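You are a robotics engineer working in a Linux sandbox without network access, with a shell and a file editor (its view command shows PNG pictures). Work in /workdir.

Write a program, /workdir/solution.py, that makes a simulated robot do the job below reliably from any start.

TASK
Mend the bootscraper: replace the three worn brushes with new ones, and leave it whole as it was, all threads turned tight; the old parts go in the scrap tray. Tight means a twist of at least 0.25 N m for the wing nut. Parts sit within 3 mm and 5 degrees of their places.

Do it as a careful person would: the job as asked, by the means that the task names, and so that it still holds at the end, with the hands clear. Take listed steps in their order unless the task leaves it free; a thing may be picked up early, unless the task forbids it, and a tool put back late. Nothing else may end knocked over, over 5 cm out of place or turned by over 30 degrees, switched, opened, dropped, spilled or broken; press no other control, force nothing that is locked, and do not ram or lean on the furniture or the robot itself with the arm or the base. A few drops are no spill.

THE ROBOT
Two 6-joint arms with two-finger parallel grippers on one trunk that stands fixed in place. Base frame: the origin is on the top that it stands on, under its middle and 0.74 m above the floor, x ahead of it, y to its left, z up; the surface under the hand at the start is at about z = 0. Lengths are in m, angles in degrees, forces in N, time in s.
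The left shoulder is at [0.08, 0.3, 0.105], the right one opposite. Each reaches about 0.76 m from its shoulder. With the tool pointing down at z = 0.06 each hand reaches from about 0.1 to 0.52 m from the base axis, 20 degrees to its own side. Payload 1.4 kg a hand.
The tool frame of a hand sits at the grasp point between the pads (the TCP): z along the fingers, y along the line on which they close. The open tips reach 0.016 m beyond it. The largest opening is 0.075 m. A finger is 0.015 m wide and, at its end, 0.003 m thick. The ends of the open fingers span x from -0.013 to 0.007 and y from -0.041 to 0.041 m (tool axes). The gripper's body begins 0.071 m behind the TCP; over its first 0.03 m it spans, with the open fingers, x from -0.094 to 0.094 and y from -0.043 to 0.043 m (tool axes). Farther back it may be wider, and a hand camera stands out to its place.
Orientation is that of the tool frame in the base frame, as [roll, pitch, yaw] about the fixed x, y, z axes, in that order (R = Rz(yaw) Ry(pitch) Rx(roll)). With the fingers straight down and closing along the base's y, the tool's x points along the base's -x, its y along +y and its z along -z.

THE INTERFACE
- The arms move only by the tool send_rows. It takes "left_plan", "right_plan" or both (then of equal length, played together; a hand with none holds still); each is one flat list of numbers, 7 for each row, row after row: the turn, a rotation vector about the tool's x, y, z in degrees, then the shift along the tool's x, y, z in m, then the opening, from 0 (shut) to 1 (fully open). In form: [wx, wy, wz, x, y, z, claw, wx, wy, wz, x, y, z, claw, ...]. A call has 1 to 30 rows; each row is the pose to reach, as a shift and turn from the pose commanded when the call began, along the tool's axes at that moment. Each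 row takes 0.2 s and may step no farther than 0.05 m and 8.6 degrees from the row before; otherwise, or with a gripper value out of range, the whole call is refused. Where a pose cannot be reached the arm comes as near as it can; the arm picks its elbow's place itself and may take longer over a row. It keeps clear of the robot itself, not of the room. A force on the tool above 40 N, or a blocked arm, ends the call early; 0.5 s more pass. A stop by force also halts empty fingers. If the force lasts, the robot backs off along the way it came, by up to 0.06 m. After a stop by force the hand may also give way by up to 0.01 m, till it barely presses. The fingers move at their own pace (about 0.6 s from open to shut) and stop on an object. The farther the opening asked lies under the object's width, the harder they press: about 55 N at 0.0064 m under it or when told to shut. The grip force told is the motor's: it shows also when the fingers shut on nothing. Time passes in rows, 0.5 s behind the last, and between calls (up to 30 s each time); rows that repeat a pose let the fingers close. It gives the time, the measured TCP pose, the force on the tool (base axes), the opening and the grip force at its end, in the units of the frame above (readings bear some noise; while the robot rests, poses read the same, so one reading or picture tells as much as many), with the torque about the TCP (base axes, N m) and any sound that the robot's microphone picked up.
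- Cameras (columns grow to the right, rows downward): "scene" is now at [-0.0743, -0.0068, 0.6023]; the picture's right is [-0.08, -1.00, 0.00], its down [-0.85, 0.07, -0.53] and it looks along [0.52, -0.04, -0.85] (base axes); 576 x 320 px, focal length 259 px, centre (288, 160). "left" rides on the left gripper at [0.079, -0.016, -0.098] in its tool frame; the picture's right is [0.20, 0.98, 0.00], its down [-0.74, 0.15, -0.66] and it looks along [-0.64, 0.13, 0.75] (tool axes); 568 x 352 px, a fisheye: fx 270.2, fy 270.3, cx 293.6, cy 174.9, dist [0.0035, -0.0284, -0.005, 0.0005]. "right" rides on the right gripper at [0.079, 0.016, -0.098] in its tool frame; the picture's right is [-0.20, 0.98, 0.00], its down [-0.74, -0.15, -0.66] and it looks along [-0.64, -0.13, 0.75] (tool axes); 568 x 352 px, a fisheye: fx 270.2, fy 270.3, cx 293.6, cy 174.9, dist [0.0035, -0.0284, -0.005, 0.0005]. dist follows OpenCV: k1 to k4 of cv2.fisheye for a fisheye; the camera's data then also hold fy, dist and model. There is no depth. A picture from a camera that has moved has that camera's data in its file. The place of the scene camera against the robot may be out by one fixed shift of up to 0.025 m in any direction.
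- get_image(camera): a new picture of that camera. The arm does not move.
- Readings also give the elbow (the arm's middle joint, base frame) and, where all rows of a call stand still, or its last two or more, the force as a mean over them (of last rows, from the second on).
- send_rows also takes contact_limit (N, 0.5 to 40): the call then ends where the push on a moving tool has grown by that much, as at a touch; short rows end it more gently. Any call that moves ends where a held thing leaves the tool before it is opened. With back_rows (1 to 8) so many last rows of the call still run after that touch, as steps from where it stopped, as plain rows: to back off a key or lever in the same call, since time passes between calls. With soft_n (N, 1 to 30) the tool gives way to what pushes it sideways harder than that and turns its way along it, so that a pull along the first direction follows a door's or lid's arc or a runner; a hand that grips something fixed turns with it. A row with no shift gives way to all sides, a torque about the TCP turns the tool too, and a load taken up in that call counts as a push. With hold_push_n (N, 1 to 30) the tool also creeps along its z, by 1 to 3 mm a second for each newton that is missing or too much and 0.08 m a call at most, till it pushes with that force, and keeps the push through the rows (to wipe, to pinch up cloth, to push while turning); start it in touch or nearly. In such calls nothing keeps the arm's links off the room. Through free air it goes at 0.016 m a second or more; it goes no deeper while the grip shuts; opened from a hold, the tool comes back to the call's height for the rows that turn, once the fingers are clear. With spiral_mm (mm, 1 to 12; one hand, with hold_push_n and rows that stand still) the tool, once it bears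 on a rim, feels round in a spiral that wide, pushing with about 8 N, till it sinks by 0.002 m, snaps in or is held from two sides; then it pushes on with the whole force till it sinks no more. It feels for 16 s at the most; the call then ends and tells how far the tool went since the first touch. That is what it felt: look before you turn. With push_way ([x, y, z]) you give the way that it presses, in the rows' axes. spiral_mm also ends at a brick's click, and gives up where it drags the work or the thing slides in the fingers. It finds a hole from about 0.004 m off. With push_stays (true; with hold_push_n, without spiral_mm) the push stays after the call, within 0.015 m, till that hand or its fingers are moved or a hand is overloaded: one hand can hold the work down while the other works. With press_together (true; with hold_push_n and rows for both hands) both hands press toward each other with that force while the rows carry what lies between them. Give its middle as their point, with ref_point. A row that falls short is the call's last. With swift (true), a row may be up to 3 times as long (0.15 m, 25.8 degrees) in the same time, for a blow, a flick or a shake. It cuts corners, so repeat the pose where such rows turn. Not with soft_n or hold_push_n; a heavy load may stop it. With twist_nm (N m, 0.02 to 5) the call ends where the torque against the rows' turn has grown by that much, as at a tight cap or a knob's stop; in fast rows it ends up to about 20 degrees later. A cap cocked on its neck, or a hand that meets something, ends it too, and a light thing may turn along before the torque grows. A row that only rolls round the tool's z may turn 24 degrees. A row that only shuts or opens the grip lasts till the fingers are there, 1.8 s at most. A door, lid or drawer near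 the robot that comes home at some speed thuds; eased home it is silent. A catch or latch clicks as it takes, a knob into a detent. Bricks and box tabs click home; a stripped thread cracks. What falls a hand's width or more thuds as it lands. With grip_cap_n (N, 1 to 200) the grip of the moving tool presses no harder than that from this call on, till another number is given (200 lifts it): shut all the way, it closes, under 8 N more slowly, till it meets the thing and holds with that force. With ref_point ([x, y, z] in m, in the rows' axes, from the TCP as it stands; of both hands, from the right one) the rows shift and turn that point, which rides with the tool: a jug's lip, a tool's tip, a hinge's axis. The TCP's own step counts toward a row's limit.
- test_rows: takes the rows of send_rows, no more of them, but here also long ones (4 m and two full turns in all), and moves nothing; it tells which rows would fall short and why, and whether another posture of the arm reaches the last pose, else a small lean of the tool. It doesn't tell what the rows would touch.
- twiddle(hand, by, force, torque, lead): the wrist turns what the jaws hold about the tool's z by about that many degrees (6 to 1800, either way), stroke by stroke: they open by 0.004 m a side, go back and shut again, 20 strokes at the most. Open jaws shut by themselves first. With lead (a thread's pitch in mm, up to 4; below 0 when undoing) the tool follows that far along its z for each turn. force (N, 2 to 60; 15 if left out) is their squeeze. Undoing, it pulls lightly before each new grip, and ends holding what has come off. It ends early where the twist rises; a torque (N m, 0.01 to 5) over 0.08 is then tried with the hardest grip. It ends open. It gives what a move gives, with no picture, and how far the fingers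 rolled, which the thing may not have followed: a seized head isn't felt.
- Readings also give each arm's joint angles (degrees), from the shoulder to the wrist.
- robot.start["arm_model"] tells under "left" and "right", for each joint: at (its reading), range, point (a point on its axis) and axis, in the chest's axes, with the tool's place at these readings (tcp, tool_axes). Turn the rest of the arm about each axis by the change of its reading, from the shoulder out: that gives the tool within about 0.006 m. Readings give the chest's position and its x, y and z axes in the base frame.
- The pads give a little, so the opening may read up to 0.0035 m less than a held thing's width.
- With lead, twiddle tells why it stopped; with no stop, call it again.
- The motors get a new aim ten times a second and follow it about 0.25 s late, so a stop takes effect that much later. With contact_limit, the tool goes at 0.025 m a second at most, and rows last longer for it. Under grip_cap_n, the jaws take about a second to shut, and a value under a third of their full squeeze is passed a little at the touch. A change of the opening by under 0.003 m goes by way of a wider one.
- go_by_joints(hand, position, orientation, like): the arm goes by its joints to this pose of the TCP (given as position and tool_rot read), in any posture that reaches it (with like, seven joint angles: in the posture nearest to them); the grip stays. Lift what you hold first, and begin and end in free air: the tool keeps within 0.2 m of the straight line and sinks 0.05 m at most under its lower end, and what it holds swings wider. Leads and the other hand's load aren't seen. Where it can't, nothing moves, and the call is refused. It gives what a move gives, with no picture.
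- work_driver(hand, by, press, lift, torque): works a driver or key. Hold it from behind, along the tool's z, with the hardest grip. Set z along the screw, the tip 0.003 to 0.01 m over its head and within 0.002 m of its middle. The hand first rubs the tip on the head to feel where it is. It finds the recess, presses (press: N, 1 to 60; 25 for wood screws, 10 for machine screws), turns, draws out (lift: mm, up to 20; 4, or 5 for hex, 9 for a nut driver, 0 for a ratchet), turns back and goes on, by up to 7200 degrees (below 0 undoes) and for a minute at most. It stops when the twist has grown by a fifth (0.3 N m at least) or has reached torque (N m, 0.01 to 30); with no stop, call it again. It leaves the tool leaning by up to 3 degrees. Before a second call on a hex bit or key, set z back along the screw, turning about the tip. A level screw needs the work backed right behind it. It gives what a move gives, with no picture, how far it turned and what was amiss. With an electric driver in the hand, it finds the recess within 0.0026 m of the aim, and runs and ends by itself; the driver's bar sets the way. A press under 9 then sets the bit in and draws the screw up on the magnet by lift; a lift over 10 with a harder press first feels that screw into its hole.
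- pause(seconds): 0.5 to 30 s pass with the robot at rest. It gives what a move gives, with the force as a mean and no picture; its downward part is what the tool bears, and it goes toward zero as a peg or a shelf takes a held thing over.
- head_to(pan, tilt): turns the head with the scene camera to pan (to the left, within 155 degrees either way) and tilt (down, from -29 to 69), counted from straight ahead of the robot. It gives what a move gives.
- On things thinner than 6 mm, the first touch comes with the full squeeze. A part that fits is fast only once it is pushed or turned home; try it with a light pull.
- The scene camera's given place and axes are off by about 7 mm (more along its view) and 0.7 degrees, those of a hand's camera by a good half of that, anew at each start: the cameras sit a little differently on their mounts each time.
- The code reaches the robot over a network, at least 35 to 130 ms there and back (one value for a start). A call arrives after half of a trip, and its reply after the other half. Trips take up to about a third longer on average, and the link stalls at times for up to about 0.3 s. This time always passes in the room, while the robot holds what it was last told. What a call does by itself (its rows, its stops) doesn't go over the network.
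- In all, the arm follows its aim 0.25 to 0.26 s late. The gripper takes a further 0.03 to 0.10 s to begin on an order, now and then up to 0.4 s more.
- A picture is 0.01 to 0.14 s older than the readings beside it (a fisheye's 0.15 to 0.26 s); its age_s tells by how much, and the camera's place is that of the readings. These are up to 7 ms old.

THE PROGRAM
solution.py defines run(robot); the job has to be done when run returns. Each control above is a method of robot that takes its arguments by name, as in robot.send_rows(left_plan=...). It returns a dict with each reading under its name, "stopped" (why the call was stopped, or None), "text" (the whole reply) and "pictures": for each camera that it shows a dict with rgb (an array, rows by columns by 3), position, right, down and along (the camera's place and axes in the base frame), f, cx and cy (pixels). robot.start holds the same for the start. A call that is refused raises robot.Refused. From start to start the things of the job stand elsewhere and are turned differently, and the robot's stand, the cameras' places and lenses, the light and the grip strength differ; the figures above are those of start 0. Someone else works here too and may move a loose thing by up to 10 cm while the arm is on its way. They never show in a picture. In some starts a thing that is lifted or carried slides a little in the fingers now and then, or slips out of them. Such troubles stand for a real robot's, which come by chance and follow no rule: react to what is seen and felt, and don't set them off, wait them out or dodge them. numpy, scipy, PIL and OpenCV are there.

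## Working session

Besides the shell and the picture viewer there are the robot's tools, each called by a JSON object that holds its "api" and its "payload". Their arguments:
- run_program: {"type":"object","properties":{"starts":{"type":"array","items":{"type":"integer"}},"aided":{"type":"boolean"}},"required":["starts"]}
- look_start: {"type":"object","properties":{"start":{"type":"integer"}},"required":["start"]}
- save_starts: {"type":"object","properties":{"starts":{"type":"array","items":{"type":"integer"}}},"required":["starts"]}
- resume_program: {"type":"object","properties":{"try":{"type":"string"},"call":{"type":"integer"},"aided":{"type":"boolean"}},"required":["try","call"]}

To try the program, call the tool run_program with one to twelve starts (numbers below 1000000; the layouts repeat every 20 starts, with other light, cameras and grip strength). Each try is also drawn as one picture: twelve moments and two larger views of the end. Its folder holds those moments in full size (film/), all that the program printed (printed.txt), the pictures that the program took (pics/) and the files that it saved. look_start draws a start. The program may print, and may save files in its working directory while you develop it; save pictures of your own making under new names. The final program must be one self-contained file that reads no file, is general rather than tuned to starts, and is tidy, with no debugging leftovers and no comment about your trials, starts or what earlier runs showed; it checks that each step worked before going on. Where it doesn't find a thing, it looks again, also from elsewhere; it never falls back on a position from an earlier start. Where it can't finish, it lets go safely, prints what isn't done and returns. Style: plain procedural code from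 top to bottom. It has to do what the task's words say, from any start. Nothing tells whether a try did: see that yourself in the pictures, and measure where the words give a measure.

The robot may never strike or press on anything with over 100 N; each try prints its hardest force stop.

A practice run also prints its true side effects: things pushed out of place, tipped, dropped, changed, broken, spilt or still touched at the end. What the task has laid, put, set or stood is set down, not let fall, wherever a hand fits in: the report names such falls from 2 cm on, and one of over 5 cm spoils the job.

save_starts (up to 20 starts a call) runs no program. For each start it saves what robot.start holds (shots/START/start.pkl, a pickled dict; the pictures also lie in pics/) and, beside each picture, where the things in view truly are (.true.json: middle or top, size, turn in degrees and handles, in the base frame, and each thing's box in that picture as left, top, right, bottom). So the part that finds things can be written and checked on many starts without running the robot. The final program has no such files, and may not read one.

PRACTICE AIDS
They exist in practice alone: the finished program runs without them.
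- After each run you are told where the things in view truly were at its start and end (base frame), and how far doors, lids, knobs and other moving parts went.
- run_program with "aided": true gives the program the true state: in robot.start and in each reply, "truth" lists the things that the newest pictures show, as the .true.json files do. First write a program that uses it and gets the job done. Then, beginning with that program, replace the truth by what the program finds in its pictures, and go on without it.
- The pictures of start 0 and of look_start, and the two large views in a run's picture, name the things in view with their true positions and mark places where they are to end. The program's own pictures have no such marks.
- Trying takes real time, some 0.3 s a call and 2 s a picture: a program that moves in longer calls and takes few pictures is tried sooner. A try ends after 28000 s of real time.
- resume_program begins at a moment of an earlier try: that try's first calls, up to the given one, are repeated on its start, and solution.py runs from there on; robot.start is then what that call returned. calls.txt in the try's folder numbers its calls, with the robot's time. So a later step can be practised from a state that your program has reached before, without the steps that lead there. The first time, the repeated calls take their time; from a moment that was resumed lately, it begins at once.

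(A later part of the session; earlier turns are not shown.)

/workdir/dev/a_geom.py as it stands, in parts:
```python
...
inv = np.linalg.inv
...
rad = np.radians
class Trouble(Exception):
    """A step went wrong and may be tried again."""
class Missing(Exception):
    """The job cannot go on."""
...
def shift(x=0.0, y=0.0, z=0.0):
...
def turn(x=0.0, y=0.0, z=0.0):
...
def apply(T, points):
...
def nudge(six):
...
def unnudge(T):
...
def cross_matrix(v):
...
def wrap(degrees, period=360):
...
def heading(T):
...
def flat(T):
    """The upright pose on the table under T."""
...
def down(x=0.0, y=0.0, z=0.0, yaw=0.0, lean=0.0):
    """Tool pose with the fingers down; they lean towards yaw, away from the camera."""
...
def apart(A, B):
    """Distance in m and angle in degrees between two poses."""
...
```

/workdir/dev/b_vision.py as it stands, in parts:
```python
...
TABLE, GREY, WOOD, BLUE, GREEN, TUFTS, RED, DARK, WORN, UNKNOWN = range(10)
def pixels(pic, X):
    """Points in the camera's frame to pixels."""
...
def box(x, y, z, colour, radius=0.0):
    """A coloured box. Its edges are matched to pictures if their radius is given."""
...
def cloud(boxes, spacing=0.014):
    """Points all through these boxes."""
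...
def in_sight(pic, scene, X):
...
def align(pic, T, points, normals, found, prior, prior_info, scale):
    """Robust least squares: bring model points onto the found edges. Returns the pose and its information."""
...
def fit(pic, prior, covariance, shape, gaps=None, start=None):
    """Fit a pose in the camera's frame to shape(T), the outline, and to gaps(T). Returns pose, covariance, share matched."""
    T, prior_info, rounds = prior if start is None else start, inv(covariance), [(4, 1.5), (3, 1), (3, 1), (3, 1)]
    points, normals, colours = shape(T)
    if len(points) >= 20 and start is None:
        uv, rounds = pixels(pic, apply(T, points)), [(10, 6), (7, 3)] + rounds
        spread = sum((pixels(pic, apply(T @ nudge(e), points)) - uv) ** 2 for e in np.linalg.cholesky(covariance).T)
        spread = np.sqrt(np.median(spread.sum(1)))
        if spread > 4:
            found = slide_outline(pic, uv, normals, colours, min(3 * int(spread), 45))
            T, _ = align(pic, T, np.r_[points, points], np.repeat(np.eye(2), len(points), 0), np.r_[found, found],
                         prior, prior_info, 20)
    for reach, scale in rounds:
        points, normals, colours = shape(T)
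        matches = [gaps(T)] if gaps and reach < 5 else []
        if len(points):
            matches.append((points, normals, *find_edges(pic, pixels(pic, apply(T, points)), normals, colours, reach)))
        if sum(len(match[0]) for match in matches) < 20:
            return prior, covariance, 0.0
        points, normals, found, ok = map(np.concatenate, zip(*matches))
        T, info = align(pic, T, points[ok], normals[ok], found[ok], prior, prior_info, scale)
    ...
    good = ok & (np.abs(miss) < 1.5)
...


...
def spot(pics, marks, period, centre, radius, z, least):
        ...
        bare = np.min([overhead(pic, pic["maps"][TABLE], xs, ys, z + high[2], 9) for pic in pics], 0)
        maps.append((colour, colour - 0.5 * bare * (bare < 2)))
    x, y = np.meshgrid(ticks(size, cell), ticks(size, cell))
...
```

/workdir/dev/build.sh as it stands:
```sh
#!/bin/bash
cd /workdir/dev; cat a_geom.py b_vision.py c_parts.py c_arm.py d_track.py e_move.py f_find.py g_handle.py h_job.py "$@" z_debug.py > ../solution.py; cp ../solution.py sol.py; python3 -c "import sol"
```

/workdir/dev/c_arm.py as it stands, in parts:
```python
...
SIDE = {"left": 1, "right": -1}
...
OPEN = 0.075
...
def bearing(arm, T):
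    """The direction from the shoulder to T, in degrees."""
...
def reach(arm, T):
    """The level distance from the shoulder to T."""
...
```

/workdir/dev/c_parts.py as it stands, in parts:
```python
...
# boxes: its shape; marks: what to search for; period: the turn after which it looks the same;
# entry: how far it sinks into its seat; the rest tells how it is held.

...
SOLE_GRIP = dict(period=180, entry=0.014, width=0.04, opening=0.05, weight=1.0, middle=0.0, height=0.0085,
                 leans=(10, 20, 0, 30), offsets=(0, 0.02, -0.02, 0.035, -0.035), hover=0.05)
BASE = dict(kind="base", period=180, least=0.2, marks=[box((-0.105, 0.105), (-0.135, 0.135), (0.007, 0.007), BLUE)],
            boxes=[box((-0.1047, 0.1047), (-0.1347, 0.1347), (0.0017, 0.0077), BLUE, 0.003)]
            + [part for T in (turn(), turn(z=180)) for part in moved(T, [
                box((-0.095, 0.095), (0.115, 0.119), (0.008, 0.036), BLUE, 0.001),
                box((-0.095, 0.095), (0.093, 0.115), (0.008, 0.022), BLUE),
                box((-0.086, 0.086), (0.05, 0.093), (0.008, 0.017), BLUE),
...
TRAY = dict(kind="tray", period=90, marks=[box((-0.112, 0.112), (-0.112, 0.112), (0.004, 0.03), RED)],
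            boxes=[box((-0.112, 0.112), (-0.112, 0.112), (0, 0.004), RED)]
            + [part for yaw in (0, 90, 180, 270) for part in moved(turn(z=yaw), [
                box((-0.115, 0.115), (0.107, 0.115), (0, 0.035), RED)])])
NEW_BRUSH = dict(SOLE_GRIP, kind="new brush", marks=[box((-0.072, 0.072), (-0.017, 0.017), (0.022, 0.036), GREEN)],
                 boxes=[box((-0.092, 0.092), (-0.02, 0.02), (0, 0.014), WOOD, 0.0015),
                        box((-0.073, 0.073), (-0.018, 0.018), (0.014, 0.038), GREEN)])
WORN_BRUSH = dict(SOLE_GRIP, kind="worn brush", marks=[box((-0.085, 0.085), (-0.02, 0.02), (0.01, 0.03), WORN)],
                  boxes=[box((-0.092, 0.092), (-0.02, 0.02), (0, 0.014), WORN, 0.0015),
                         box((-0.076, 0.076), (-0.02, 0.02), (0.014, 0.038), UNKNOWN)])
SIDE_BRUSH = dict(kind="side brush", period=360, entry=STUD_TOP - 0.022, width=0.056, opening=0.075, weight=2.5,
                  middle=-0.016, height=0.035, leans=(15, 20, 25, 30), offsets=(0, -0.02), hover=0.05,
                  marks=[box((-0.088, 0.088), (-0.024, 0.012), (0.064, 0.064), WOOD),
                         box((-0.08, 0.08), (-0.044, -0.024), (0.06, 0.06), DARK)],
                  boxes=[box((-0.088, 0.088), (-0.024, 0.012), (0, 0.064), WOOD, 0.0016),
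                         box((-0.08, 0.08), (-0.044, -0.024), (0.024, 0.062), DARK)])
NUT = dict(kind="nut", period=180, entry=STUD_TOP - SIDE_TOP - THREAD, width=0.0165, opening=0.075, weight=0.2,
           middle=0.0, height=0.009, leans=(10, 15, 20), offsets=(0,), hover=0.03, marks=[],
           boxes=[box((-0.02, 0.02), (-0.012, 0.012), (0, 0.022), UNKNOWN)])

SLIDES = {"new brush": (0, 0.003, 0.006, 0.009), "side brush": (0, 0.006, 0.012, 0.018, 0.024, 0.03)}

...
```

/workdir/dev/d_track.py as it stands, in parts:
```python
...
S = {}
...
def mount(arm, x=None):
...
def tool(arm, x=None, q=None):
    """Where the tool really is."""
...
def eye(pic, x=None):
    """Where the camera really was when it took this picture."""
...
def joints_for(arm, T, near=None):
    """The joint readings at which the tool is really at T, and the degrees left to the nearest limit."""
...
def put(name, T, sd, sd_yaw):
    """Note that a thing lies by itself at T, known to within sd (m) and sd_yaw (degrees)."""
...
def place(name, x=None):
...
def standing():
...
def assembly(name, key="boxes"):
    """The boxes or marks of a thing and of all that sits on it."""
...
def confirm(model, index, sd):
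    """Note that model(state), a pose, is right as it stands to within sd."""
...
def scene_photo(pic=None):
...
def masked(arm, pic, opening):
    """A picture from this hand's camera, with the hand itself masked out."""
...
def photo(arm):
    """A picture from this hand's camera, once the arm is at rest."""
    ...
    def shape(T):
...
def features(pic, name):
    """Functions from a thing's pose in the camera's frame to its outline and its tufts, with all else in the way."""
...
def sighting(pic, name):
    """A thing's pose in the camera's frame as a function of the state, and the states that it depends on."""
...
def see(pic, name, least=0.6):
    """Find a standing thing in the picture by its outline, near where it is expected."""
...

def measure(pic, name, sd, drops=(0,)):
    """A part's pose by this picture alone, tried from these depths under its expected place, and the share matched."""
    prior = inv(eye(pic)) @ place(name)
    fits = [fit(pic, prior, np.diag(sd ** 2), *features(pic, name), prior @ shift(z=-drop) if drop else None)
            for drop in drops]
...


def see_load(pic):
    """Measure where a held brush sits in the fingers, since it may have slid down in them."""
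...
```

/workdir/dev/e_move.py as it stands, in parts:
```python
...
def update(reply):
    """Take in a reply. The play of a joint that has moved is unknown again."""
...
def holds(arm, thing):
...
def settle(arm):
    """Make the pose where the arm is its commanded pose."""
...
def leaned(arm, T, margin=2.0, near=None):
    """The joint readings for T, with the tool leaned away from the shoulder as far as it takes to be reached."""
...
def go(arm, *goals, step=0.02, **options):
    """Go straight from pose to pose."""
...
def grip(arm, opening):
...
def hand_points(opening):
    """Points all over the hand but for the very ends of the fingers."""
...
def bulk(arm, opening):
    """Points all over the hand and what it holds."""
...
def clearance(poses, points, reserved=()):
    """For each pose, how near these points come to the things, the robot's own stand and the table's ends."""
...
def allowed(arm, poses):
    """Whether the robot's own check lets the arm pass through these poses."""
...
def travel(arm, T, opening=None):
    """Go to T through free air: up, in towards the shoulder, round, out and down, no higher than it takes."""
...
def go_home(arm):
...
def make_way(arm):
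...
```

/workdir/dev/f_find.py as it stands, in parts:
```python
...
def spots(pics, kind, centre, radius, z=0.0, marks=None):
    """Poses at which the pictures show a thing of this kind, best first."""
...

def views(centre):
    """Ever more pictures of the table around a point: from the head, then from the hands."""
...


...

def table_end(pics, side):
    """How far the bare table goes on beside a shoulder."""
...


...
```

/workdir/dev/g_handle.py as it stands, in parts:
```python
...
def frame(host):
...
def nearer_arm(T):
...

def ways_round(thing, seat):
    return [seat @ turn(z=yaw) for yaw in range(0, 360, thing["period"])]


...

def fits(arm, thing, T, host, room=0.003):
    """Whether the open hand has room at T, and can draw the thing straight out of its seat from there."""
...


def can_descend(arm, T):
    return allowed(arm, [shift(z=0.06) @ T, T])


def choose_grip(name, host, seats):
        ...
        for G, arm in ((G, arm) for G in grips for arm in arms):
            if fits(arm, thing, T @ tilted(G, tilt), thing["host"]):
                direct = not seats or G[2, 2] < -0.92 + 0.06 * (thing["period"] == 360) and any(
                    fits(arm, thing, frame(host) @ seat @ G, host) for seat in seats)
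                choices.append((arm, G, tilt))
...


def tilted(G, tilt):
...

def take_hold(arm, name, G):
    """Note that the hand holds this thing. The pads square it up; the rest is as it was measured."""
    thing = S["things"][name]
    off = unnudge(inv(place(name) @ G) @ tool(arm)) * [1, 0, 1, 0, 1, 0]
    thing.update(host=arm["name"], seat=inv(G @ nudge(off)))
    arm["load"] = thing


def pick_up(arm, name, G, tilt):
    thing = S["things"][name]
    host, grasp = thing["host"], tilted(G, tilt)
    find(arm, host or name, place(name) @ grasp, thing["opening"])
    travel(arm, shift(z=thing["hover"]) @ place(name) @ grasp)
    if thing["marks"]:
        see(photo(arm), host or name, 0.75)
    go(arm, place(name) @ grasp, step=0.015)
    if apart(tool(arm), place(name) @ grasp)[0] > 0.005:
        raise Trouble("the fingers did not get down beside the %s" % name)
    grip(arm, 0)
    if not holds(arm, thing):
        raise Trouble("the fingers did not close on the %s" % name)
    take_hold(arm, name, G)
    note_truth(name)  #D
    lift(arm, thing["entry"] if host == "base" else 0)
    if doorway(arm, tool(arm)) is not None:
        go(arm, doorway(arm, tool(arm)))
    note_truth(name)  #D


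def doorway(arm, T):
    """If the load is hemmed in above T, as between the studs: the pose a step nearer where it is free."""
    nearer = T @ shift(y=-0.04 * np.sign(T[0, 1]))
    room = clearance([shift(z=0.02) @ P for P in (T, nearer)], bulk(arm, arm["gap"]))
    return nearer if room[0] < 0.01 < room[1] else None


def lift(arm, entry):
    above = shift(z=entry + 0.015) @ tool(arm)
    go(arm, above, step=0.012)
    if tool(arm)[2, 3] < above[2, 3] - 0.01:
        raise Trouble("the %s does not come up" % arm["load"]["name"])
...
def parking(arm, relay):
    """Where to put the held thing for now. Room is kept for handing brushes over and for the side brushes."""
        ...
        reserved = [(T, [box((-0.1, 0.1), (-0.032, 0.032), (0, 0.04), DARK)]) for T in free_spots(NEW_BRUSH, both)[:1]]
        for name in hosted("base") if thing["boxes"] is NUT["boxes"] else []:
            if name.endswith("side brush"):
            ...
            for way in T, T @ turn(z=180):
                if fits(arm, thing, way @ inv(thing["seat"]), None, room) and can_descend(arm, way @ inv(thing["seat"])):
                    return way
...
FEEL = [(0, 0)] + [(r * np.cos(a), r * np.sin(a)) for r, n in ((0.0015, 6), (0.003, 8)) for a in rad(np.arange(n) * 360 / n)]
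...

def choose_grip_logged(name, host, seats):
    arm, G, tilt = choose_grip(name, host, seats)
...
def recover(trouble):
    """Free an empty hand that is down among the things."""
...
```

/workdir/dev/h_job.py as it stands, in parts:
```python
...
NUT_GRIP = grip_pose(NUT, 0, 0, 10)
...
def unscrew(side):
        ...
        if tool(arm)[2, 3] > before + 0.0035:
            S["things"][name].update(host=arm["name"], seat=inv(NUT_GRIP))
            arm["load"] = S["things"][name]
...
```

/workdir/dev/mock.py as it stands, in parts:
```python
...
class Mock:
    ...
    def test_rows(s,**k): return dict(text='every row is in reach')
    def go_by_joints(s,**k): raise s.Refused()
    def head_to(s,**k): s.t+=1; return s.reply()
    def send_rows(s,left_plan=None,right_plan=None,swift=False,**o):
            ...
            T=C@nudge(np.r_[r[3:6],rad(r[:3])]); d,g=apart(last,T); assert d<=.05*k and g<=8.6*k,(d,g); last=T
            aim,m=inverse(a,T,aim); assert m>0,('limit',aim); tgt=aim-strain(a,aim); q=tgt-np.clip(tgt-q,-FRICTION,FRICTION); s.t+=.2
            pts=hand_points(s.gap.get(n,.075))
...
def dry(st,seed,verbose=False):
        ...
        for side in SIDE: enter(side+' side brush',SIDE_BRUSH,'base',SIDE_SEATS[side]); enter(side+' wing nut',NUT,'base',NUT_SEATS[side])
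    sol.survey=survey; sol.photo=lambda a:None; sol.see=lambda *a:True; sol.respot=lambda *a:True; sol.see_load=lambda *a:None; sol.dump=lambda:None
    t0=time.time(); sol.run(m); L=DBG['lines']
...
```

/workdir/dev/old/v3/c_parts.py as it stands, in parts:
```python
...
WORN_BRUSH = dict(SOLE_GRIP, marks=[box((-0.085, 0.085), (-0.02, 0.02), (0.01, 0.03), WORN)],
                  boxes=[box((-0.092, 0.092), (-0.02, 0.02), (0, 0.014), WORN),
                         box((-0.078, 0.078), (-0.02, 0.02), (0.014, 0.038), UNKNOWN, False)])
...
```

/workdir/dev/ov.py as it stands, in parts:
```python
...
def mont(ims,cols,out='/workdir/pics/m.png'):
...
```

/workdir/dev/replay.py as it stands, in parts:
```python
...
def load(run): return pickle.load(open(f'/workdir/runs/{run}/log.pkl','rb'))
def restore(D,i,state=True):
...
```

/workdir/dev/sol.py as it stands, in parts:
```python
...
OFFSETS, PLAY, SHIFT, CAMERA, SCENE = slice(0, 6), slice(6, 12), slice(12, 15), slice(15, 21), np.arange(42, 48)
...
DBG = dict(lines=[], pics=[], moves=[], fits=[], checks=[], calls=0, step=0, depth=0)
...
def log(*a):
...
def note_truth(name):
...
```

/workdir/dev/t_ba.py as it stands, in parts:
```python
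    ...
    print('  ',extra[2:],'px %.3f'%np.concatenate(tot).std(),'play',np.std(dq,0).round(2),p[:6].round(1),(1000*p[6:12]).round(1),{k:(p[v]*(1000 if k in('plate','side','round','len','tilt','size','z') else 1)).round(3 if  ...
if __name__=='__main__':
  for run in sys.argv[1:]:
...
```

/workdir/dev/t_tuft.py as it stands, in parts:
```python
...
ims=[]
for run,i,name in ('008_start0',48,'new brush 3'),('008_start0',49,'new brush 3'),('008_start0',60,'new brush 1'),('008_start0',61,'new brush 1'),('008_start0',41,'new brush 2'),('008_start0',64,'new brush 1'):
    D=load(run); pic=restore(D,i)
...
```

```bash
cd /workdir/dev && python3 - <<'EOF'
s=open('b_vision.py').read()
s=s.replace('''    T, prior_info, rounds = prior if start is None else start, inv(covariance), [(4, 1.5), (3, 1), (3, 1), (3, 1)]
    points, normals, colours = shape(T)
    if len(points) >= 20 and start is None:
        uv, rounds = pixels(pic, apply(T, points)), [(10, 6), (7, 3)] + rounds
        spread = sum((pixels(pic, apply(T @ nudge(e), points)) - uv) ** 2 for e in np.linalg.cholesky(covariance).T)
        spread = np.sqrt(np.median(spread.sum(1)))
        if spread > 4:
''','''    T, prior_info, rounds = prior if start is None else start, inv(covariance), [(4, 1.5), (3, 1), (3, 1), (3, 1)]
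    points, normals, colours = shape(T)
    if len(points) >= 20 and (start is None or not gaps):
        uv, rounds = pixels(pic, apply(T, points)), [(10, 6), (7, 3)] + rounds
        spread = sum((pixels(pic, apply(T @ nudge(e), points)) - uv) ** 2 for e in np.linalg.cholesky(covariance).T)
        spread = np.sqrt(np.median(spread.sum(1)))
        if spread > 4 and start is None:
''')
s=s.replace("maps.append((colour, colour - 0.5 * bare * (bare < 2)))","maps.append((colour, colour + np.where(bare < 2, -0.5 * bare, 0.2).astype(np.float32)))")
open('b_vision.py','w').write(s)

s=open('d_track.py').read()
s=s.replace('''def measure(pic, name, sd, drops=(0,)):''','''def measure(pic, name, sd, drops=(None,)):''')
s=s.replace('''prior @ shift(z=-drop) if drop else None)''','''None if drop is None else prior @ shift(z=-drop))''')
open('d_track.py','w').write(s)

s=open('f_find.py').read()
i=s.index('def views('); j=s.index('def table_end(')
s=s[:i]+'''def can_look(arm, T, opening):
    """Whether the hand has room at T, clear of the table and of what stands behind the work."""
    points = bulk(arm, opening)
    return (0.15 < reach(arm, T) < 0.55 and clearance([T], points)[0] > 0.015
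            and apply(T, points)[:, 2].min() > 0.015)


def views(centre):
    """Ever more pictures of the table around a point: from the head, then from the hands."""
    for arm in S["arms"].values():
        go_home(arm)
    yield scene_photo()
    for arm in sorted(S["arms"].values(), key=lambda arm: reach(arm, shift(*centre))):
        out = bearing(arm, shift(*centre))
        for yaw in out, out - 35, out + 35:
            distance = np.clip(reach(arm, shift(*centre)) - 0.04, 0.2, 0.36)
            T = shift(*arm["points"][0][:2]) @ turn(z=yaw) @ down(distance, 0, 0.15)
            if abs(yaw) < 100 and can_look(arm, T, OPEN) and allowed(arm, [T]):
                travel(arm, T)
                yield photo(arm)
        go_home(arm)


def respot(pic, name, radius):
    """Search a picture for a standing thing within this radius of where it was."""
    thing, was = S["things"][name], place(name)
    twins = [place(other) for other in standing() if other != name and S["things"][other]["kind"] == thing["kind"]]
    for T in spots([pic], thing, was[:2, 3], radius, was[2, 3], assembly(name, "marks")):
        if all(apart(T, twin)[0] > apart(T, was)[0] for twin in twins):
            before, turned = (S["x"].copy(), S["P"].copy()), heading(was) - heading(T)
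            put(name, T @ turn(z=turned - wrap(turned, thing["period"])), 0.1, 30)
            sd = 0.0005 if thing["kind"] == "nut" else 0.01
            confirm(*sighting(pic, name), np.array([sd, sd, 1, 1, 1, rad(4)]))
            if not thing["boxes"][0][3] or see(pic, name, 0.55 if pic["arm"] else 0.35):
                return True
            S["x"], S["P"] = before
    return False


def vagueness(pic, name, goal):
    """How ill a picture taken from there would tell where goal lies on a thing (m)."""
    seen, arm = inv(eye(pic)) @ place(name), pic["arm"]
    if name != "base":
        held = [(inv(mount(arm)) @ arm["load"]["seat"], arm["load"]["boxes"])] if arm["load"] else []
        return 0.01 - 0.009 * in_sight(pic, held, apply(seen, cloud(S["things"][name]["boxes"]))).mean()
    edges, normals, colours = features(pic, name)[0](seen)
    edges, normals = edges[colours == BLUE], normals[colours == BLUE]
    prior_info = np.diag(np.r_[0.01, 0.01, 0.005, 0.015, 0.015, 0.04] ** -2.0)
    info = align(pic, seen, edges, normals, pixels(pic, apply(seen, edges)), seen, prior_info, 1)[1]
    lever = np.c_[np.eye(3), -cross_matrix(apply(inv(place(name)), goal[:3, 3]))]
    return np.sqrt(np.trace(lever @ inv(info) @ lever.T))


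def lookouts(arm, name, goal, opening):
    """Poses near goal for looking at a thing, best first."""
    points, options = bulk(arm, opening), []
    pic = masked(arm, S["robot"].start["pictures"][arm["name"]], opening)
    level, wide = flat(goal @ turn(y=180)) @ shift(z=goal[2, 3]), name in ("base", "tray")
    poses = [level @ down(-back, aside, up, yaw, -10) for back in (0, 0.04, 0.08, 0.12, 0.18) for up in (0.03, 0.08)
             for aside in (0, 0.07, -0.07, 0.14, -0.14)[:1 + 4 * wide] for yaw in (0, 30, -30)[:1 + 2 * wide]]
    for T in sorted(poses if wide else poses[1::2], key=lambda T: apart(T, goal)):
        cost = apart(T, goal)[0] / 150 + apart(T, goal)[1] / 80000
        if T[2, 3] > 0.2 or len(options) > 2 and cost + 0.001 > min(options)[0]:
            continue
        try:
            pic["q"] = leaned(arm, T)
        except Trouble:
            continue
        T = tool(arm, q=pic["q"])
        if can_look(arm, T, opening) and apply(T, points)[:, 0].max() < max(apply(goal, points)[:, 0].max(), 0.4) + 0.02:
            options.append((cost + vagueness(pic, name, goal), len(options), T))
    log("  lookouts", len(options), [("%.1f" % (1000 * o[0]), (1000 * (inv(level) @ o[2])[:3, 3]).round(), round(heading(inv(level) @ o[2] @ turn(y=180)))) for o in sorted(options)[:2]])  #D
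    return [T for _, _, T in sorted(options)]


def find(arm, name, goal, opening=None):
    """Go and find a thing on which the hand is to work at goal. If it is not near its place, raise Trouble."""
    make_way(arm)
    thing, was = S["things"][name], place(name)
    options = lookouts(arm, name, goal, opening or arm["gap"]) if thing["marks"] else []
    options = [T for T in options[:12]] + [shift(z=thing.get("hover", 0.08)) @ goal]
    for T in [T for T in options if T is options[-1] or True][:0]:
        pass
    looks = 0
    for T in options:
        if looks < 2 and (T is options[-1] or allowed(arm, [T])):
            travel(arm, T, opening)
            pic, looks = photo(arm), looks + 1
            see_load(pic)
            if name == "base" and see(pic, name, 0.65) or respot(pic, name, 0.05) or respot(pic, name, 0.2):
                break
    else:
        if not any(respot(other, name, 0.25) for other in views(was[:2, 3])):
            raise Missing("the %s is nowhere to be seen" % name)
        raise Trouble("the %s was not at its place" % name)
    distance, degrees = apart(was, place(name))
    if distance > 0.025 or degrees > (12 if thing["marks"] else 35):
        raise Trouble("the %s was not at its place" % name)


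'''+s[j:]
s=s.replace('''    options = [T for T in options[:12]] + [shift(z=thing.get("hover", 0.08)) @ goal]
    for T in [T for T in options if T is options[-1] or True][:0]:
        pass
    looks = 0
''','''    options, looks = options[:12] + [shift(z=thing.get("hover", 0.08)) @ goal], 0
''')
s=s.replace('''    """Whether the hand has room at T, clear of the table and of what stands behind the work."""''','''    """Whether the hand and its load have room at T."""''')
open('f_find.py','w').write(s)

s=open('g_handle.py').read()
i=s.index('def fits('); j=s.index('def can_descend(')
s=s[:i]+'''def way_in(thing, T, G):
    """The poses of a tool that holds a part by G, from the mouth of the part's seat down to T."""
    pivot = turn(z=180 * (G[0, 0] > 0)) @ shift(0.092, 0.02) if thing["period"] == 180 else np.eye(4)
    return [T @ pivot @ shift(x / 1000, y / 1000, z / 1000) @ turn(x=-roll, y=pitch) @ inv(pivot) @ G
            for x, y, z, roll, pitch in thing["way_in"]]


def fits(arm, thing, T, G, on_base, room=0.003):
    """Whether the open hand has room to hold a part at T by G, and reaches all the way into its seat and out."""
    poses = [T @ G] + on_base * [shift(z=thing["entry"] + 0.008) @ T @ G, *way_in(thing, T, G)[:1]]
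    return (all(margin > 2 and q[2] > 33 and abs(q[5]) < 103 for q, margin in (joints_for(arm, P) for P in poses))
            and clearance(poses[:1], hand_points(thing["opening"]))[0] > room)


'''+s[j:]
s=s.replace('''            if fits(arm, thing, T @ tilted(G, tilt), thing["host"]):''','''            if fits(arm, thing, T, tilted(G, tilt), over_base(T)):''')
s=s.replace('''fits(arm, thing, frame(host) @ seat @ G, host) for seat in seats)''','''fits(arm, thing, frame(host) @ seat, G, host == "base") for seat in seats)''')
s=s.replace('''def ways_round(''','''def over_base(T):
    return bool(np.all(np.abs(apply(inv(place("base")), T[:3, 3])[:2]) < (0.11, 0.14)))


def ways_round(''')
i=s.index('def take_hold('); j=s.index('def doorway(')
s=s[:i]+'''def take_hold(arm, name, G):
    """Note that the hand holds this thing. The pads square it up; the rest is as it was measured."""
    thing = S["things"][name]
    off = unnudge(inv(place(name) @ G) @ tool(arm)) * [1, 0, 1, 0, 1, 0]
    thing.update(host=arm["name"], seat=inv(G @ nudge(off)), misses=0)
    arm["load"] = thing


def pick_up(arm, name, G, tilt):
    thing, T = S["things"][name], place(name)
    host, seat, grasp, entry = thing["host"], thing["seat"], tilted(G, tilt), thing["entry"] * over_base(T)
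    opening = next((wide for wide in (OPEN, 0.062) if clearance([T @ grasp], hand_points(wide))[0] > 0.008), 0)
    find(arm, host or name, T @ grasp, OPEN)
    travel(arm, shift(z=thing["hover"]) @ place(name) @ grasp, max(opening, thing["opening"]))
    if S["things"][host or name]["boxes"][0][3]:
        see(photo(arm), host or name, 0.7)
    note_truth(name)  #D
    go(arm, place(name) @ grasp, step=0.015)
    if apart(tool(arm), place(name) @ grasp)[0] > 0.006:
        raise Trouble("the fingers did not get down beside the %s" % name)
    grip(arm, 0)
    if not holds(arm, thing):
        raise Trouble("the fingers did not close on the %s" % name)
    take_hold(arm, name, G)
    note_truth(name)  #D
    lift(arm, entry)
    if thing["kind"] == "side brush" and host:
        held = thing["seat"]
        see_load(photo(arm))
        if apart(held, thing["seat"])[0] > 0.01:
            set_down(arm, host, seat, False)
            raise Trouble("the %s slid in the fingers" % name)
    if doorway(arm, tool(arm)) is not None:
        go(arm, doorway(arm, tool(arm)))
    note_truth(name)  #D


'''+s[j:]
s=s.replace('''    if tool(arm)[2, 3] < above[2, 3] - 0.01:''','''    if tool(arm)[2, 3] < above[2, 3] - 0.012:''')
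s=s.replace('''fits(arm, thing, way @ inv(thing["seat"]), None, room)''','''fits(arm, thing, way, inv(thing["seat"]), False, room)''')
i=s.index('FEEL = '); j=s.index('def choose_grip_logged(')
s=s[:i]+'''FEEL = [(0, 0)] + [(r * np.cos(a), r * np.sin(a)) for r, n in ((0.002, 6), (0.004, 6)) for a in rad(np.arange(n) * 360 / n)]


def feel_for_stud(arm, goal, entry):
    """Lower a part over the end of its stud, trying at goal and then round about it."""
    depth = min(entry, 0.012)
    for dx, dy in FEEL:
        go(arm, shift(dx, dy, entry + 0.005) @ goal, step=0.008)
        note_truth(arm["load"]["name"])  #D
        go(arm, shift(dx, dy, entry - depth) @ goal, step=0.005, press=1)
        log("  sunk %.1f" % (1000 * (goal[2, 3] + entry - tool(arm)[2, 3])))  #D
        if tool(arm)[2, 3] < goal[2, 3] + entry - 0.6 * depth:
            return True
        go(arm, shift(dx, dy, entry + 0.012) @ goal)
    return False


def approach(arm, host, seat):
    """Carry the held thing to just above its seat, and measure both anew."""
    thing = arm["load"]
    entry = thing["entry"] * (host == "base")
    if host:
        find(arm, host, shift(z=entry) @ frame(host) @ seat @ inv(thing["seat"]))
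    above = shift(z=0.045 if host == "tray" else entry + 0.018) @ frame(host) @ seat
    door = doorway(arm, above @ inv(thing["seat"]))
    travel(arm, above @ inv(thing["seat"]) if door is None else door)
    if host == "base" or thing["kind"] in SLIDES:
        pic = photo(arm)
        see_load(pic)
        if host:
            see(pic, host, 0.75)
    if door is not None:
        go(arm, shift(z=entry + 0.018) @ frame(host) @ seat @ inv(thing["seat"]), step=0.012)


def set_down(arm, host, seat, afresh=True):
    """Lower the held thing onto the table or into its seat till it bears there, and let go."""
    thing = arm["load"]
    if afresh:
        approach(arm, host, seat)
    T, G, entry = frame(host) @ seat, inv(thing["seat"]), thing["entry"] * (host == "base")
    note_truth(thing["name"])  #D
    if not entry or not afresh or thing["kind"] == "new brush" or feel_for_stud(arm, T @ G, entry):
        if entry and thing["way_in"]:
            go(arm, *way_in(thing, T, G), step=0.006 if thing["kind"] == "new brush" else 0.01)
        go(arm, T @ G, step=0.01, press=4)
    note_truth(thing["name"])  #D
    log("  short %.1f" % (1000 * (tool(arm)[2, 3] - (T @ G)[2, 3])))  #D
    if tool(arm)[2, 3] > (T @ G)[2, 3] + (0.004 if entry else 0.012):
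        thing["misses"] += 1
        go(arm, shift(z=entry + 0.025) @ T @ G, step=0.012)
        raise Trouble("the %s did not go down into its place" % thing["name"])
    let_go(arm)
    if host:
        thing.update(host=host, seat=seat)
    note_truth(thing["name"])  #D
    go(arm, shift(z=thing["hover"]) @ tool(arm), step=0.015)
    if entry and thing["kind"] in SLIDES:
        check_seat(arm, thing["name"])
    note_truth(thing["name"])  #D


def check_seat(arm, name):
    """Make sure that a brush has stayed down and straight in its seat."""
    pic = photo(arm)
    see(pic, "base", 0.75)
    T, share = measure(pic, name, np.r_[0.003, 0.003, 0.005, 0.04, 0.04, 0.03])
    distance, degrees = apart(T, place(name))
    if share > 0.7 and (distance > 0.006 or degrees > 5):
        put(name, T, 0.002, 1)
        raise Trouble("the %s sits askew" % name)


def let_go(arm):
    """Stop pressing, then open the fingers a little."""
    thing, arm["load"] = arm["load"], None
    put(thing["name"], flat(place(thing["name"])), 0.003, 3)
    go(arm, shift(z=0.0005) @ tool(arm))
    grip(arm, thing["width"] + 0.012)


def bring(name, host=None, seats=()):
    """Carry a part to one of these seats, or to a free spot; by way of the table if no hand reaches both ends."""
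    thing = S["things"][name]
    seats = [way for seat in seats for way in ways_round(thing, seat)]
    for _ in range(12):
        try:
            if thing["lost"]:
                search(name)
            if thing["host"] not in SIDE:
                pick_up(*choose_grip_logged(name, host, seats))
            arm = S["arms"][thing["host"]]
            for seat in seats if thing["misses"] < 2 else ():
                if fits(arm, thing, frame(host) @ seat, inv(thing["seat"]), host == "base"):
                    return set_down(arm, host, seat)
            set_down(arm, None, parking(arm, bool(seats) and not thing["misses"]))
            if not seats:
                return None
        except Trouble as trouble:
            recover(trouble)
    raise Missing("the %s could not be brought to its place" % name)


'''+s[j:]
open('g_handle.py','w').write(s)

s=open('c_parts.py').read()
s=s.replace('''# entry: how far it sinks into its seat; the rest tells how it is held.''','''# entry: how far it sinks into its seat; way_in: shifts (mm), roll and pitch on its way there, which let the
# seat's sides guide it; the rest tells how it is held.''')
s=s.replace('''NEW_BRUSH = dict(SOLE_GRIP, kind="new brush", marks=[box((-0.072, 0.072), (-0.017, 0.017), (0.022, 0.036), GREEN)],
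''','''NEW_BRUSH = dict(SOLE_GRIP, kind="new brush", marks=[box((-0.072, 0.072), (-0.017, 0.017), (0.022, 0.036), GREEN)],
                 way_in=[(-3, -3, 18, 8, 3.5), (-3, -3, 6, 8, 3.5), (3, -3, 6, 8, 3.5), (3, -3, 4, 8, 0),
                         (1, 3, 4, 8, 0), (1, 3, 1, 0, 0)],
''')
s=s.replace('''WORN_BRUSH = dict(SOLE_GRIP, kind="worn brush", marks''','''WORN_BRUSH = dict(SOLE_GRIP, kind="worn brush", way_in=[], marks''')
s=s.replace('''boxes=[box((-0.092, 0.092), (-0.02, 0.02), (0, 0.014), WORN, 0.0015),''','''boxes=[box((-0.092, 0.092), (-0.02, 0.02), (0, 0.014), WORN),''')
s=s.replace('''offsets=(0, -0.02), hover=0.05,
''','''offsets=(0, -0.02), hover=0.05,
                  way_in=[(0, -2.5, 22, 0, 0), (0, -2.5, 5, 0, 0)],
''')
s=s.replace('''hover=0.03, marks=[],''','''hover=0.03, marks=[], way_in=[],''')
open('c_parts.py','w').write(s)

s=open('h_job.py').read()
s=s.replace('''S["things"][name].update(host=arm["name"], seat=inv(NUT_GRIP))''','''S["things"][name].update(host=arm["name"], seat=inv(NUT_GRIP), misses=0)''')
open('h_job.py','w').write(s)
s=open('g_handle.py').read()
s=s.replace('''thing["boxes"] is NUT["boxes"]''','''thing["kind"] == "nut"''')
open('g_handle.py','w').write(s)
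EOF
cat > x5.py <<'EOF'
MAX_TROUBLES=8
MAX_TIME=1400
def search(name):
    was=place(name); arm=nearer_arm(was); out=bearing(arm,was)
    scene_photo()
    for back,yaw,z in (.03,0,.12),(.1,0,.1),(.05,50,.12),(.05,-50,.12):
        T=shift(*was[:2,3])@turn(z=out+yaw)@down(-back,0,z+.05*over_base(was),0,-10)
        try:
            if can_look(arm,T,OPEN) and allowed(arm,[T]): travel(arm,T,OPEN); photo(arm); note_truth(name)
        except Trouble as t: log("TROUBLE",t); settle(arm)
    raise KeyboardInterrupt
EOF
sed -i 's/    def go_by_joints(s,\*\*k): raise s.Refused()/&\n    def pause(s,**k): s.t+=.5; return s.reply()/; s/q=s.q.get(n,a\[.q.\])/q=s.q.get(n,a["motors"])/g; s/tgt=aim-strain(a,aim);/tgt=aim-strain(a,aim)-sag(a,aim);/; s/sol.see_load=lambda \*a:None;/sol.see_load=lambda *a:None; sol.check_seat=lambda *a:None;/' mock.py
./build.sh x5.py && time python3 mock.py 1 0 2>&1 | tail -20
```

```text
start 0 t 417 cpu 49 leaf 52 elbow 133 spare [8.8, 9.2, 10.3, 11.3] | rs:r15 ls:r15 wb:r10 wb:r10 wb:r10 nb:l10 nb:r10 nb:l10 nb:r10 nb:l10 ls:r15 lw:r10 rs:r15 rw:r10 []
real	0m49.787s
user	0m49.769s
sys	0m0.200s
```

```bash
cd /workdir/dev && cat > t_up.py <<'EOF'
from ov import *
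def upgrade(pic):
    if len(S['arms']['left']['index'])==23: return
    n=len(S['x']); m=np.r_[0:15,17:23,23:38,40:46,46:n+4]; x=np.zeros(n+4); x[m]=S['x']; P=np.zeros((n+4,n+4)); P[np.ix_(m,m)]=S['P']
    for i in 15,16,38,39: P[i,i]=.01**2
    S.update(x=x,P=P)
    for k,a in enumerate(S['arms'].values()): a['index']=23*k+np.arange(23)
    for nm,t in S['things'].items():
        t.update(BASE if nm=='base' else TRAY if nm=='tray' else NEW_BRUSH if nm.startswith('new') else WORN_BRUSH if nm.startswith('worn') else NUT if 'nut' in nm else SIDE_BRUSH); t.update(index=t['index']+4,rest=shift(z=t['z']),lost=False)
    pic['index']=pic['arm']['index'] if pic['arm'] else SCENE
def show(pic,label,sc=2):
    im=cv2.resize(pic['rgb'][:,:,::-1],None,fx=sc,fy=sc,interpolation=cv2.INTER_CUBIC); im=(255*(im/255.)**.7).astype(np.uint8)
    for j,uv,good in DBG['fits']:
        for u,g in zip((uv+.5)*sc-.5,good): cv2.circle(im,tuple(np.round(u*16).astype(int)),20,(255,255,0) if g else (0,0,255),-1,cv2.LINE_AA,4)
    im=np.ascontiguousarray(im[::-1,::-1]); cv2.putText(im,str(label),(4,16),0,.6,(0,255,255),2); return im
def flush():
    print('\n'.join(DBG['lines'])); DBG['lines'].clear()
if __name__=='__main__':
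    D=load('008_start0'); ims=[]
    for i,name in (41,'new brush 2'),(44,'new brush 2'),(48,'new brush 3'),(49,'new brush 3'),(60,'new brush 1'),(61,'new brush 1'):
        pic=restore(D,i); upgrade(pic); DBG['fits'].clear(); print(i,respot(pic,name,.05)); sol.log('q'); note=DBG.update(truth=D['pics'][i]['truth']); note_truth(name); flush(); ims.append(show(pic,i,1.5))
    for i in 45,46,56,64:
        pic=restore(D,i); upgrade(pic); DBG['fits'].clear(); print(i,pic['arm']['load']['name']); see_load(pic); flush(); DBG['fits'][:]=DBG['fits'][:1]; ims.append(show(pic,i,1.5))
    mont(ims,2)
EOF
python3 t_up.py
```

```text
41 True
  spots [('0.88', array([146., 125.,   0.]), 2)]
   fit 1.00 surprise 0.0 [0. 0. 0.] [-0. -0.  0.]
  see new brush 2
   fit 0.99 surprise 1.5 [-2.7  0.1  3.4] [-0.4 -0.1 -2. ]
q
      TRUE new brush 2 [144. 125.  19.] -178.0 0 est-true [-0.6  0.2  0. ] -1.7 base [0.385, -0.108] -90.0 est-true [-0.6 -4.7]
44 True
  spots [('0.90', array([162.,  10.,   0.]), -90)]
   fit 1.00 surprise 0.0 [-0.  0.  0.] [-0.  0. -0.]
  see new brush 2
   fit 0.99 surprise 5.0 [ 5.6 -1.2  6.9] [0.1 1.3 0.9]
q
      TRUE new brush 2 [163.   2.  19.] 92.0 0 est-true [-2.3  2.8 -0. ] -1.1 base [0.385, -0.108] -90.0 est-true [-0.6 -4.7]
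48 True
  spots [('0.62', array([312., 206.,   0.]), -90)]
   fit 1.00 surprise 0.0 [-0.  0.  0.] [-0. -0.  0.]
  see new brush 3
   fit 0.98 surprise 0.5 [-0.3 -1.   1.4] [-0.5 -0.4  0.4]
q
      TRUE new brush 3 [315. 211.  19.] -88.0 0 est-true [-1.6 -3.7  0. ] -1.3 base [0.385, -0.108] -90.0 est-true [-0.6 -4.8]
49 True
  spots [('0.83', array([314., 205.,   0.]), -90)]
   fit 1.00 surprise 0.0 [-0.  0.  0.] [0. 0. 0.]
  see new brush 3
   fit 1.00 surprise 0.5 [-4.  -1.   1.2] [-0.2 -0.6  0.6]
q
      TRUE new brush 3 [315. 211.  19.] -88.0 0 est-true [-0.6  0.  -0. ] -1.6 base [0.385, -0.108] -90.0 est-true [-0.6 -4.8]
60 True
  spots [('0.59', array([497., 227.,   0.]), -34)]
   fit 1.00 surprise 0.0 [-0. -0.  0.] [ 0. -0.  0.]
  see new brush 1
   fit 0.98 surprise 1.2 [0.9 0.9 1.1] [-0.4  0.9  3.9]
q
      TRUE new brush 1 [505. 229.  19.] 151.0 0 est-true [-1.7 -2.6  0. ] -1.2 base [0.385, -0.108] -90.0 est-true [-0.9 -4.8]
61 True
  spots [('0.84', array([501., 232.,   0.]), -30)]
   fit 1.00 surprise 0.0 [-0.  0.  0.] [-0.  0.  0.]
  see new brush 1
   fit 1.00 surprise 0.3 [-2.5 -1.   0.2] [-0.2  0.6  0.1]
q
      TRUE new brush 1 [505. 229.  19.] 151.0 0 est-true [-3.   2.7  0. ] -0.8 base [0.385, -0.108] -90.0 est-true [-0.9 -4.8]
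45 new brush 2
  measure new brush 2 ['0.84', '0.46', '0.27', '0.31'] [ 1.6 -0.1  5.5] [-0.2  2.6 -0.2] sd [1.1 0.3 0.7]
46 new brush 2
  measure new brush 2 ['0.69', '0.73', '0.43', '0.43'] [1.4 0.2 3.2] [-0.3  3.2 -0.2] sd [1.  0.3 0.7]
56 new brush 3
  measure new brush 3 ['0.52', '0.51', '0.41', '0.30'] [0.8 0.7 1.1] [-0.3  0.1  0.3] sd [1.3 0.3 1.1]
64 new brush 1
  measure new brush 1 ['0.96', '0.68', '0.72', '0.43'] [ 0.7 -0.   0.6] [-0.2  0.8  0.5] sd [1.  0.3 0.6]
```

View /workdir/pics/m.png

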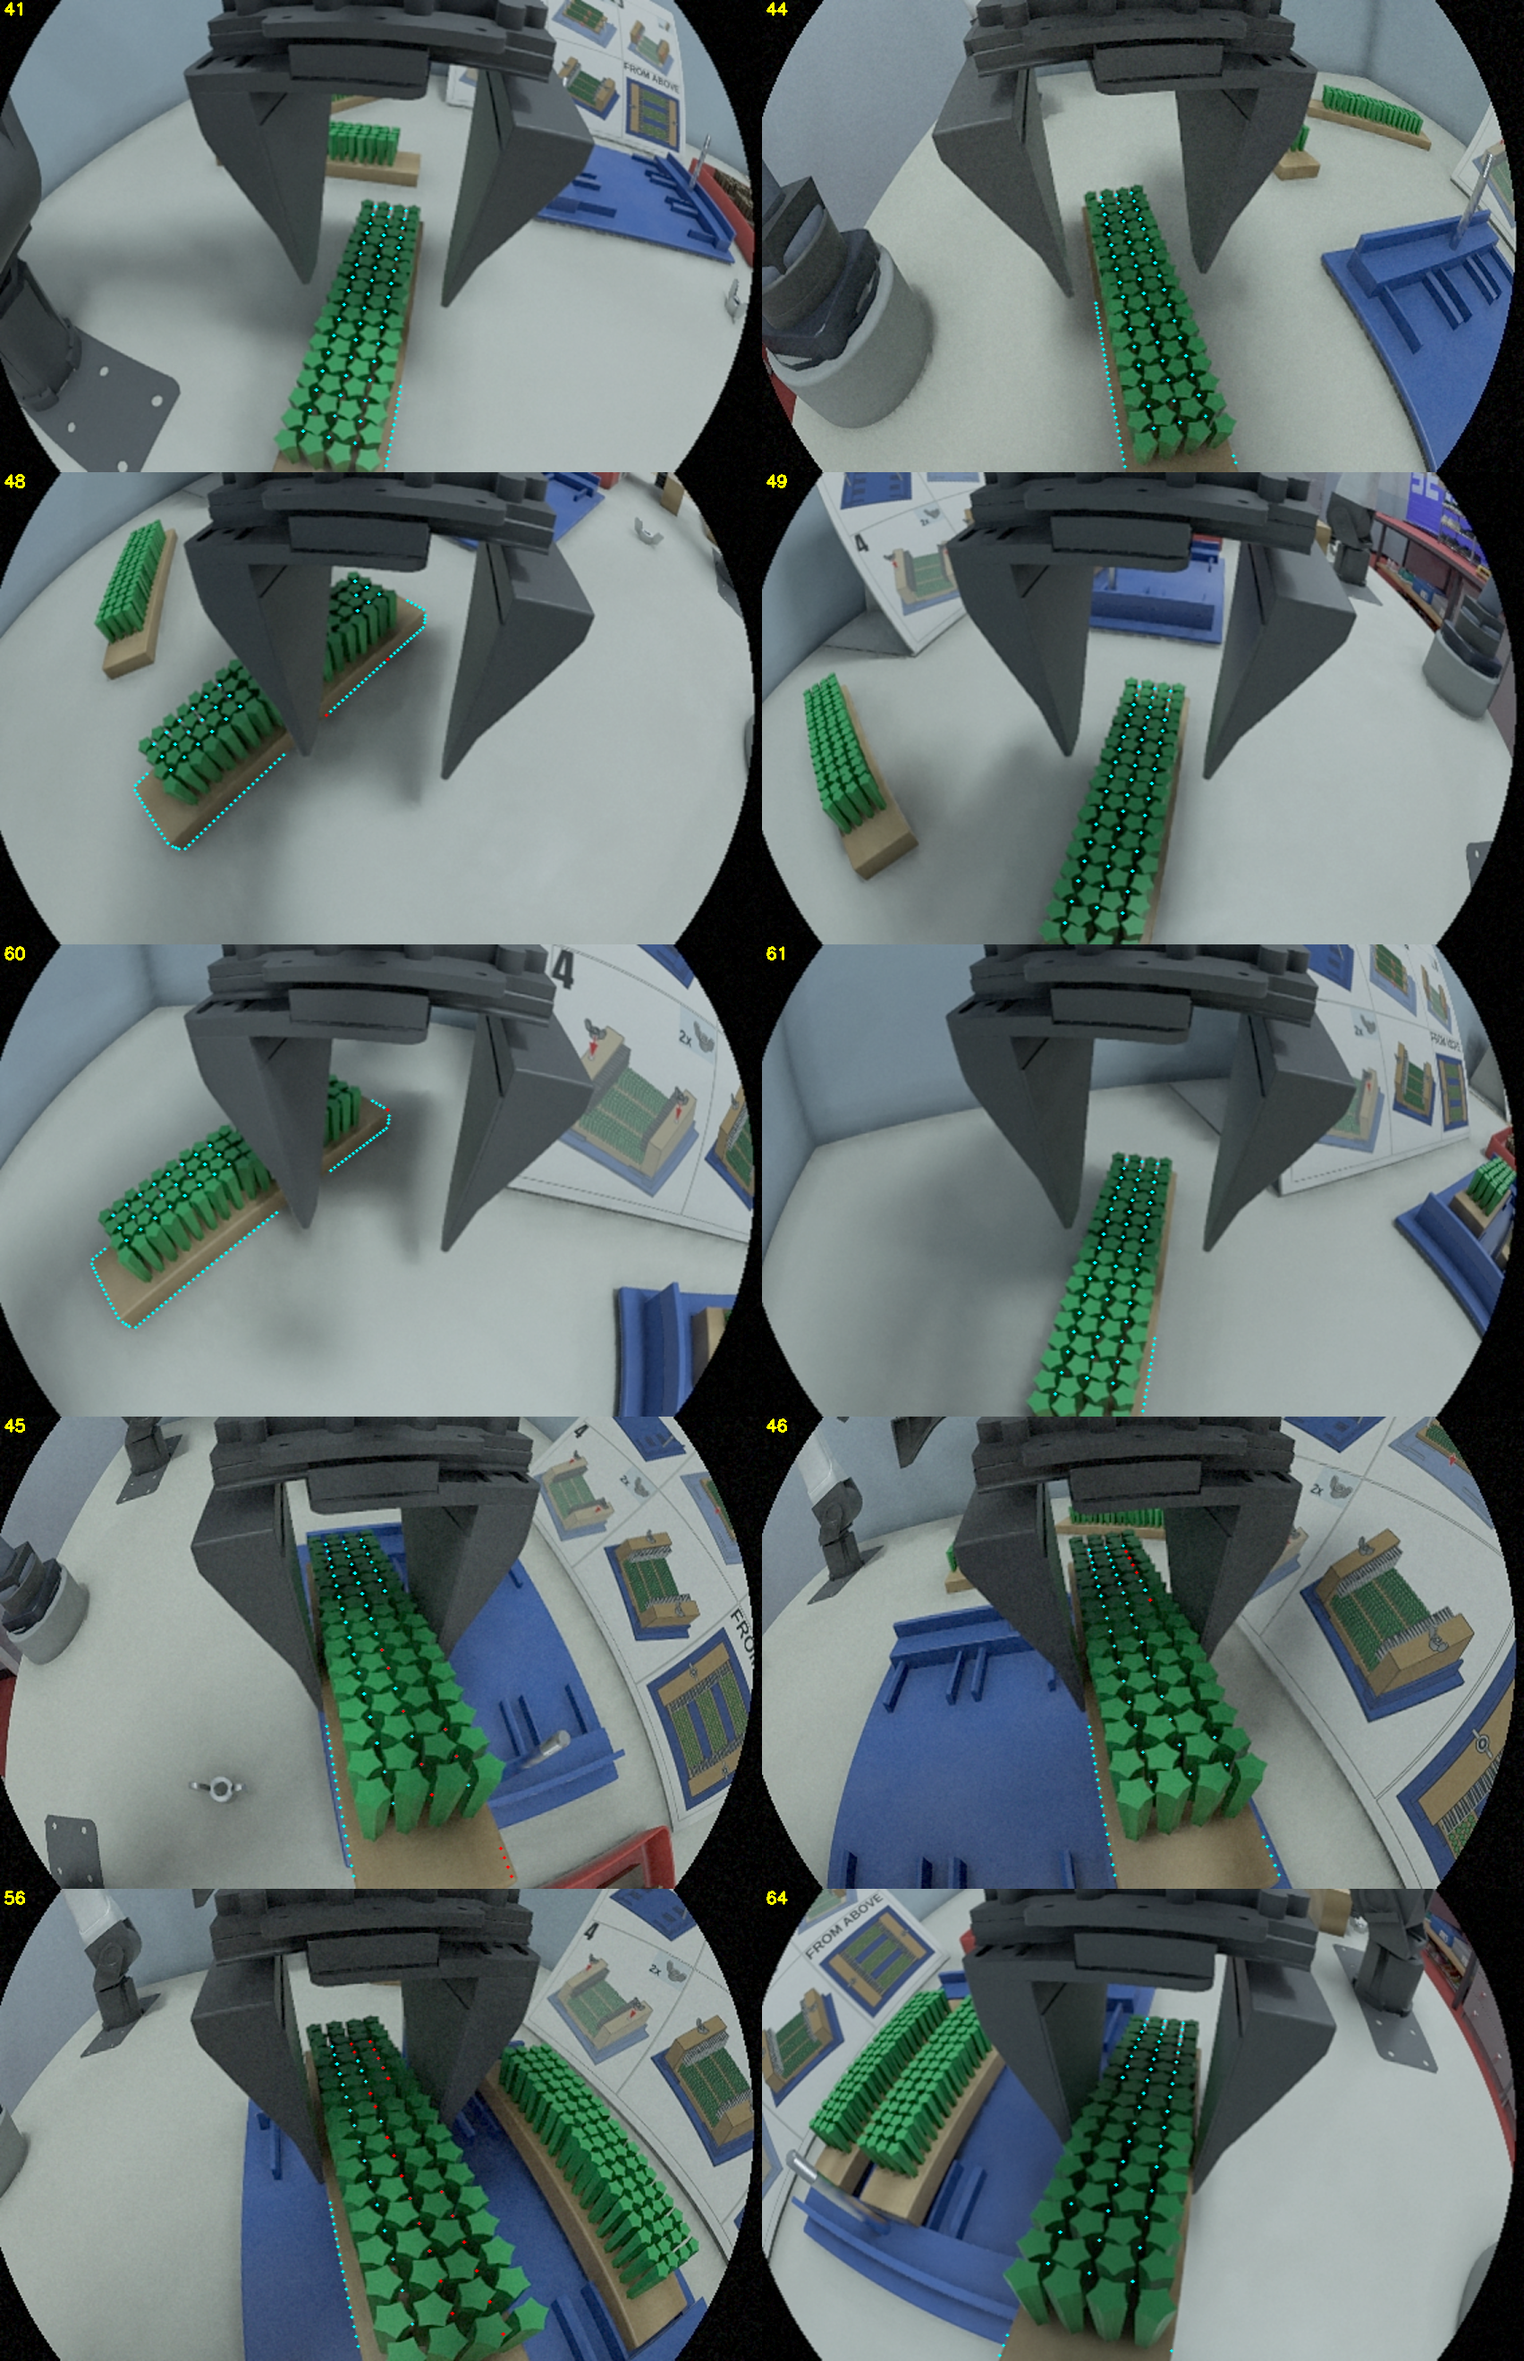

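```bash
cd /workdir/dev && sed -i 's/"new brush": (0, 0.003, 0.006, 0.009)/"new brush": (0, -0.003, 0.003, 0.006, 0.009)/' c_parts.py && ./build.sh x5.py && (python3 mock.py 2 3 17 > /tmp/m1.txt 2>&1 & python3 mock.py 3 13 4 > /tmp/m2.txt 2>&1; wait); cat /tmp/m1.txt /tmp/m2.txt
```

```text
start 3 t 418 cpu 38 leaf 50 elbow 338 spare [3.6, 3.7, 8.3, 8.5] | rs:l15 ls:l15 wb:r20 wb:l10 wb:r10 wb:l10 nb:l10 nb:l10 nb:l10/5 ls:l15 lw:l10 rs:l15 rw:l10 []
start 17 t 431 cpu 28 leaf 52 elbow 151 spare [10.4, 10.4, 10.4, 11.0] | rs:r15 ls:l15 wb:r10 wb:r10 wb:r10 nb:l10 nb:r10 nb:l10 nb:r10 nb:l10 ls:l15 lw:l10 rs:r15 rw:r10 []
start 13 t 439 cpu 45 leaf 27 elbow 137 spare [4.7, 8.9, 9.0, 10.7] | rs:r15 ls:r15 wb:r10 wb:r10 wb:r10 nb:l10 nb:r10 nb:l10 nb:r10 nb:l30/-5 ls:r15 lw:r10 rs:r15 rw:r10 []
start 4 t 433 cpu 36 leaf 2 elbow 305 spare [9.1, 9.8, 11.3, 11.8] | rs:l15 ls:l15 wb:r10 wb:l10 wb:r10 wb:l10 wb:r10 nb:l10 nb:l10 nb:l20 ls:l15 lw:l10 rs:l15 rw:r10 []
```

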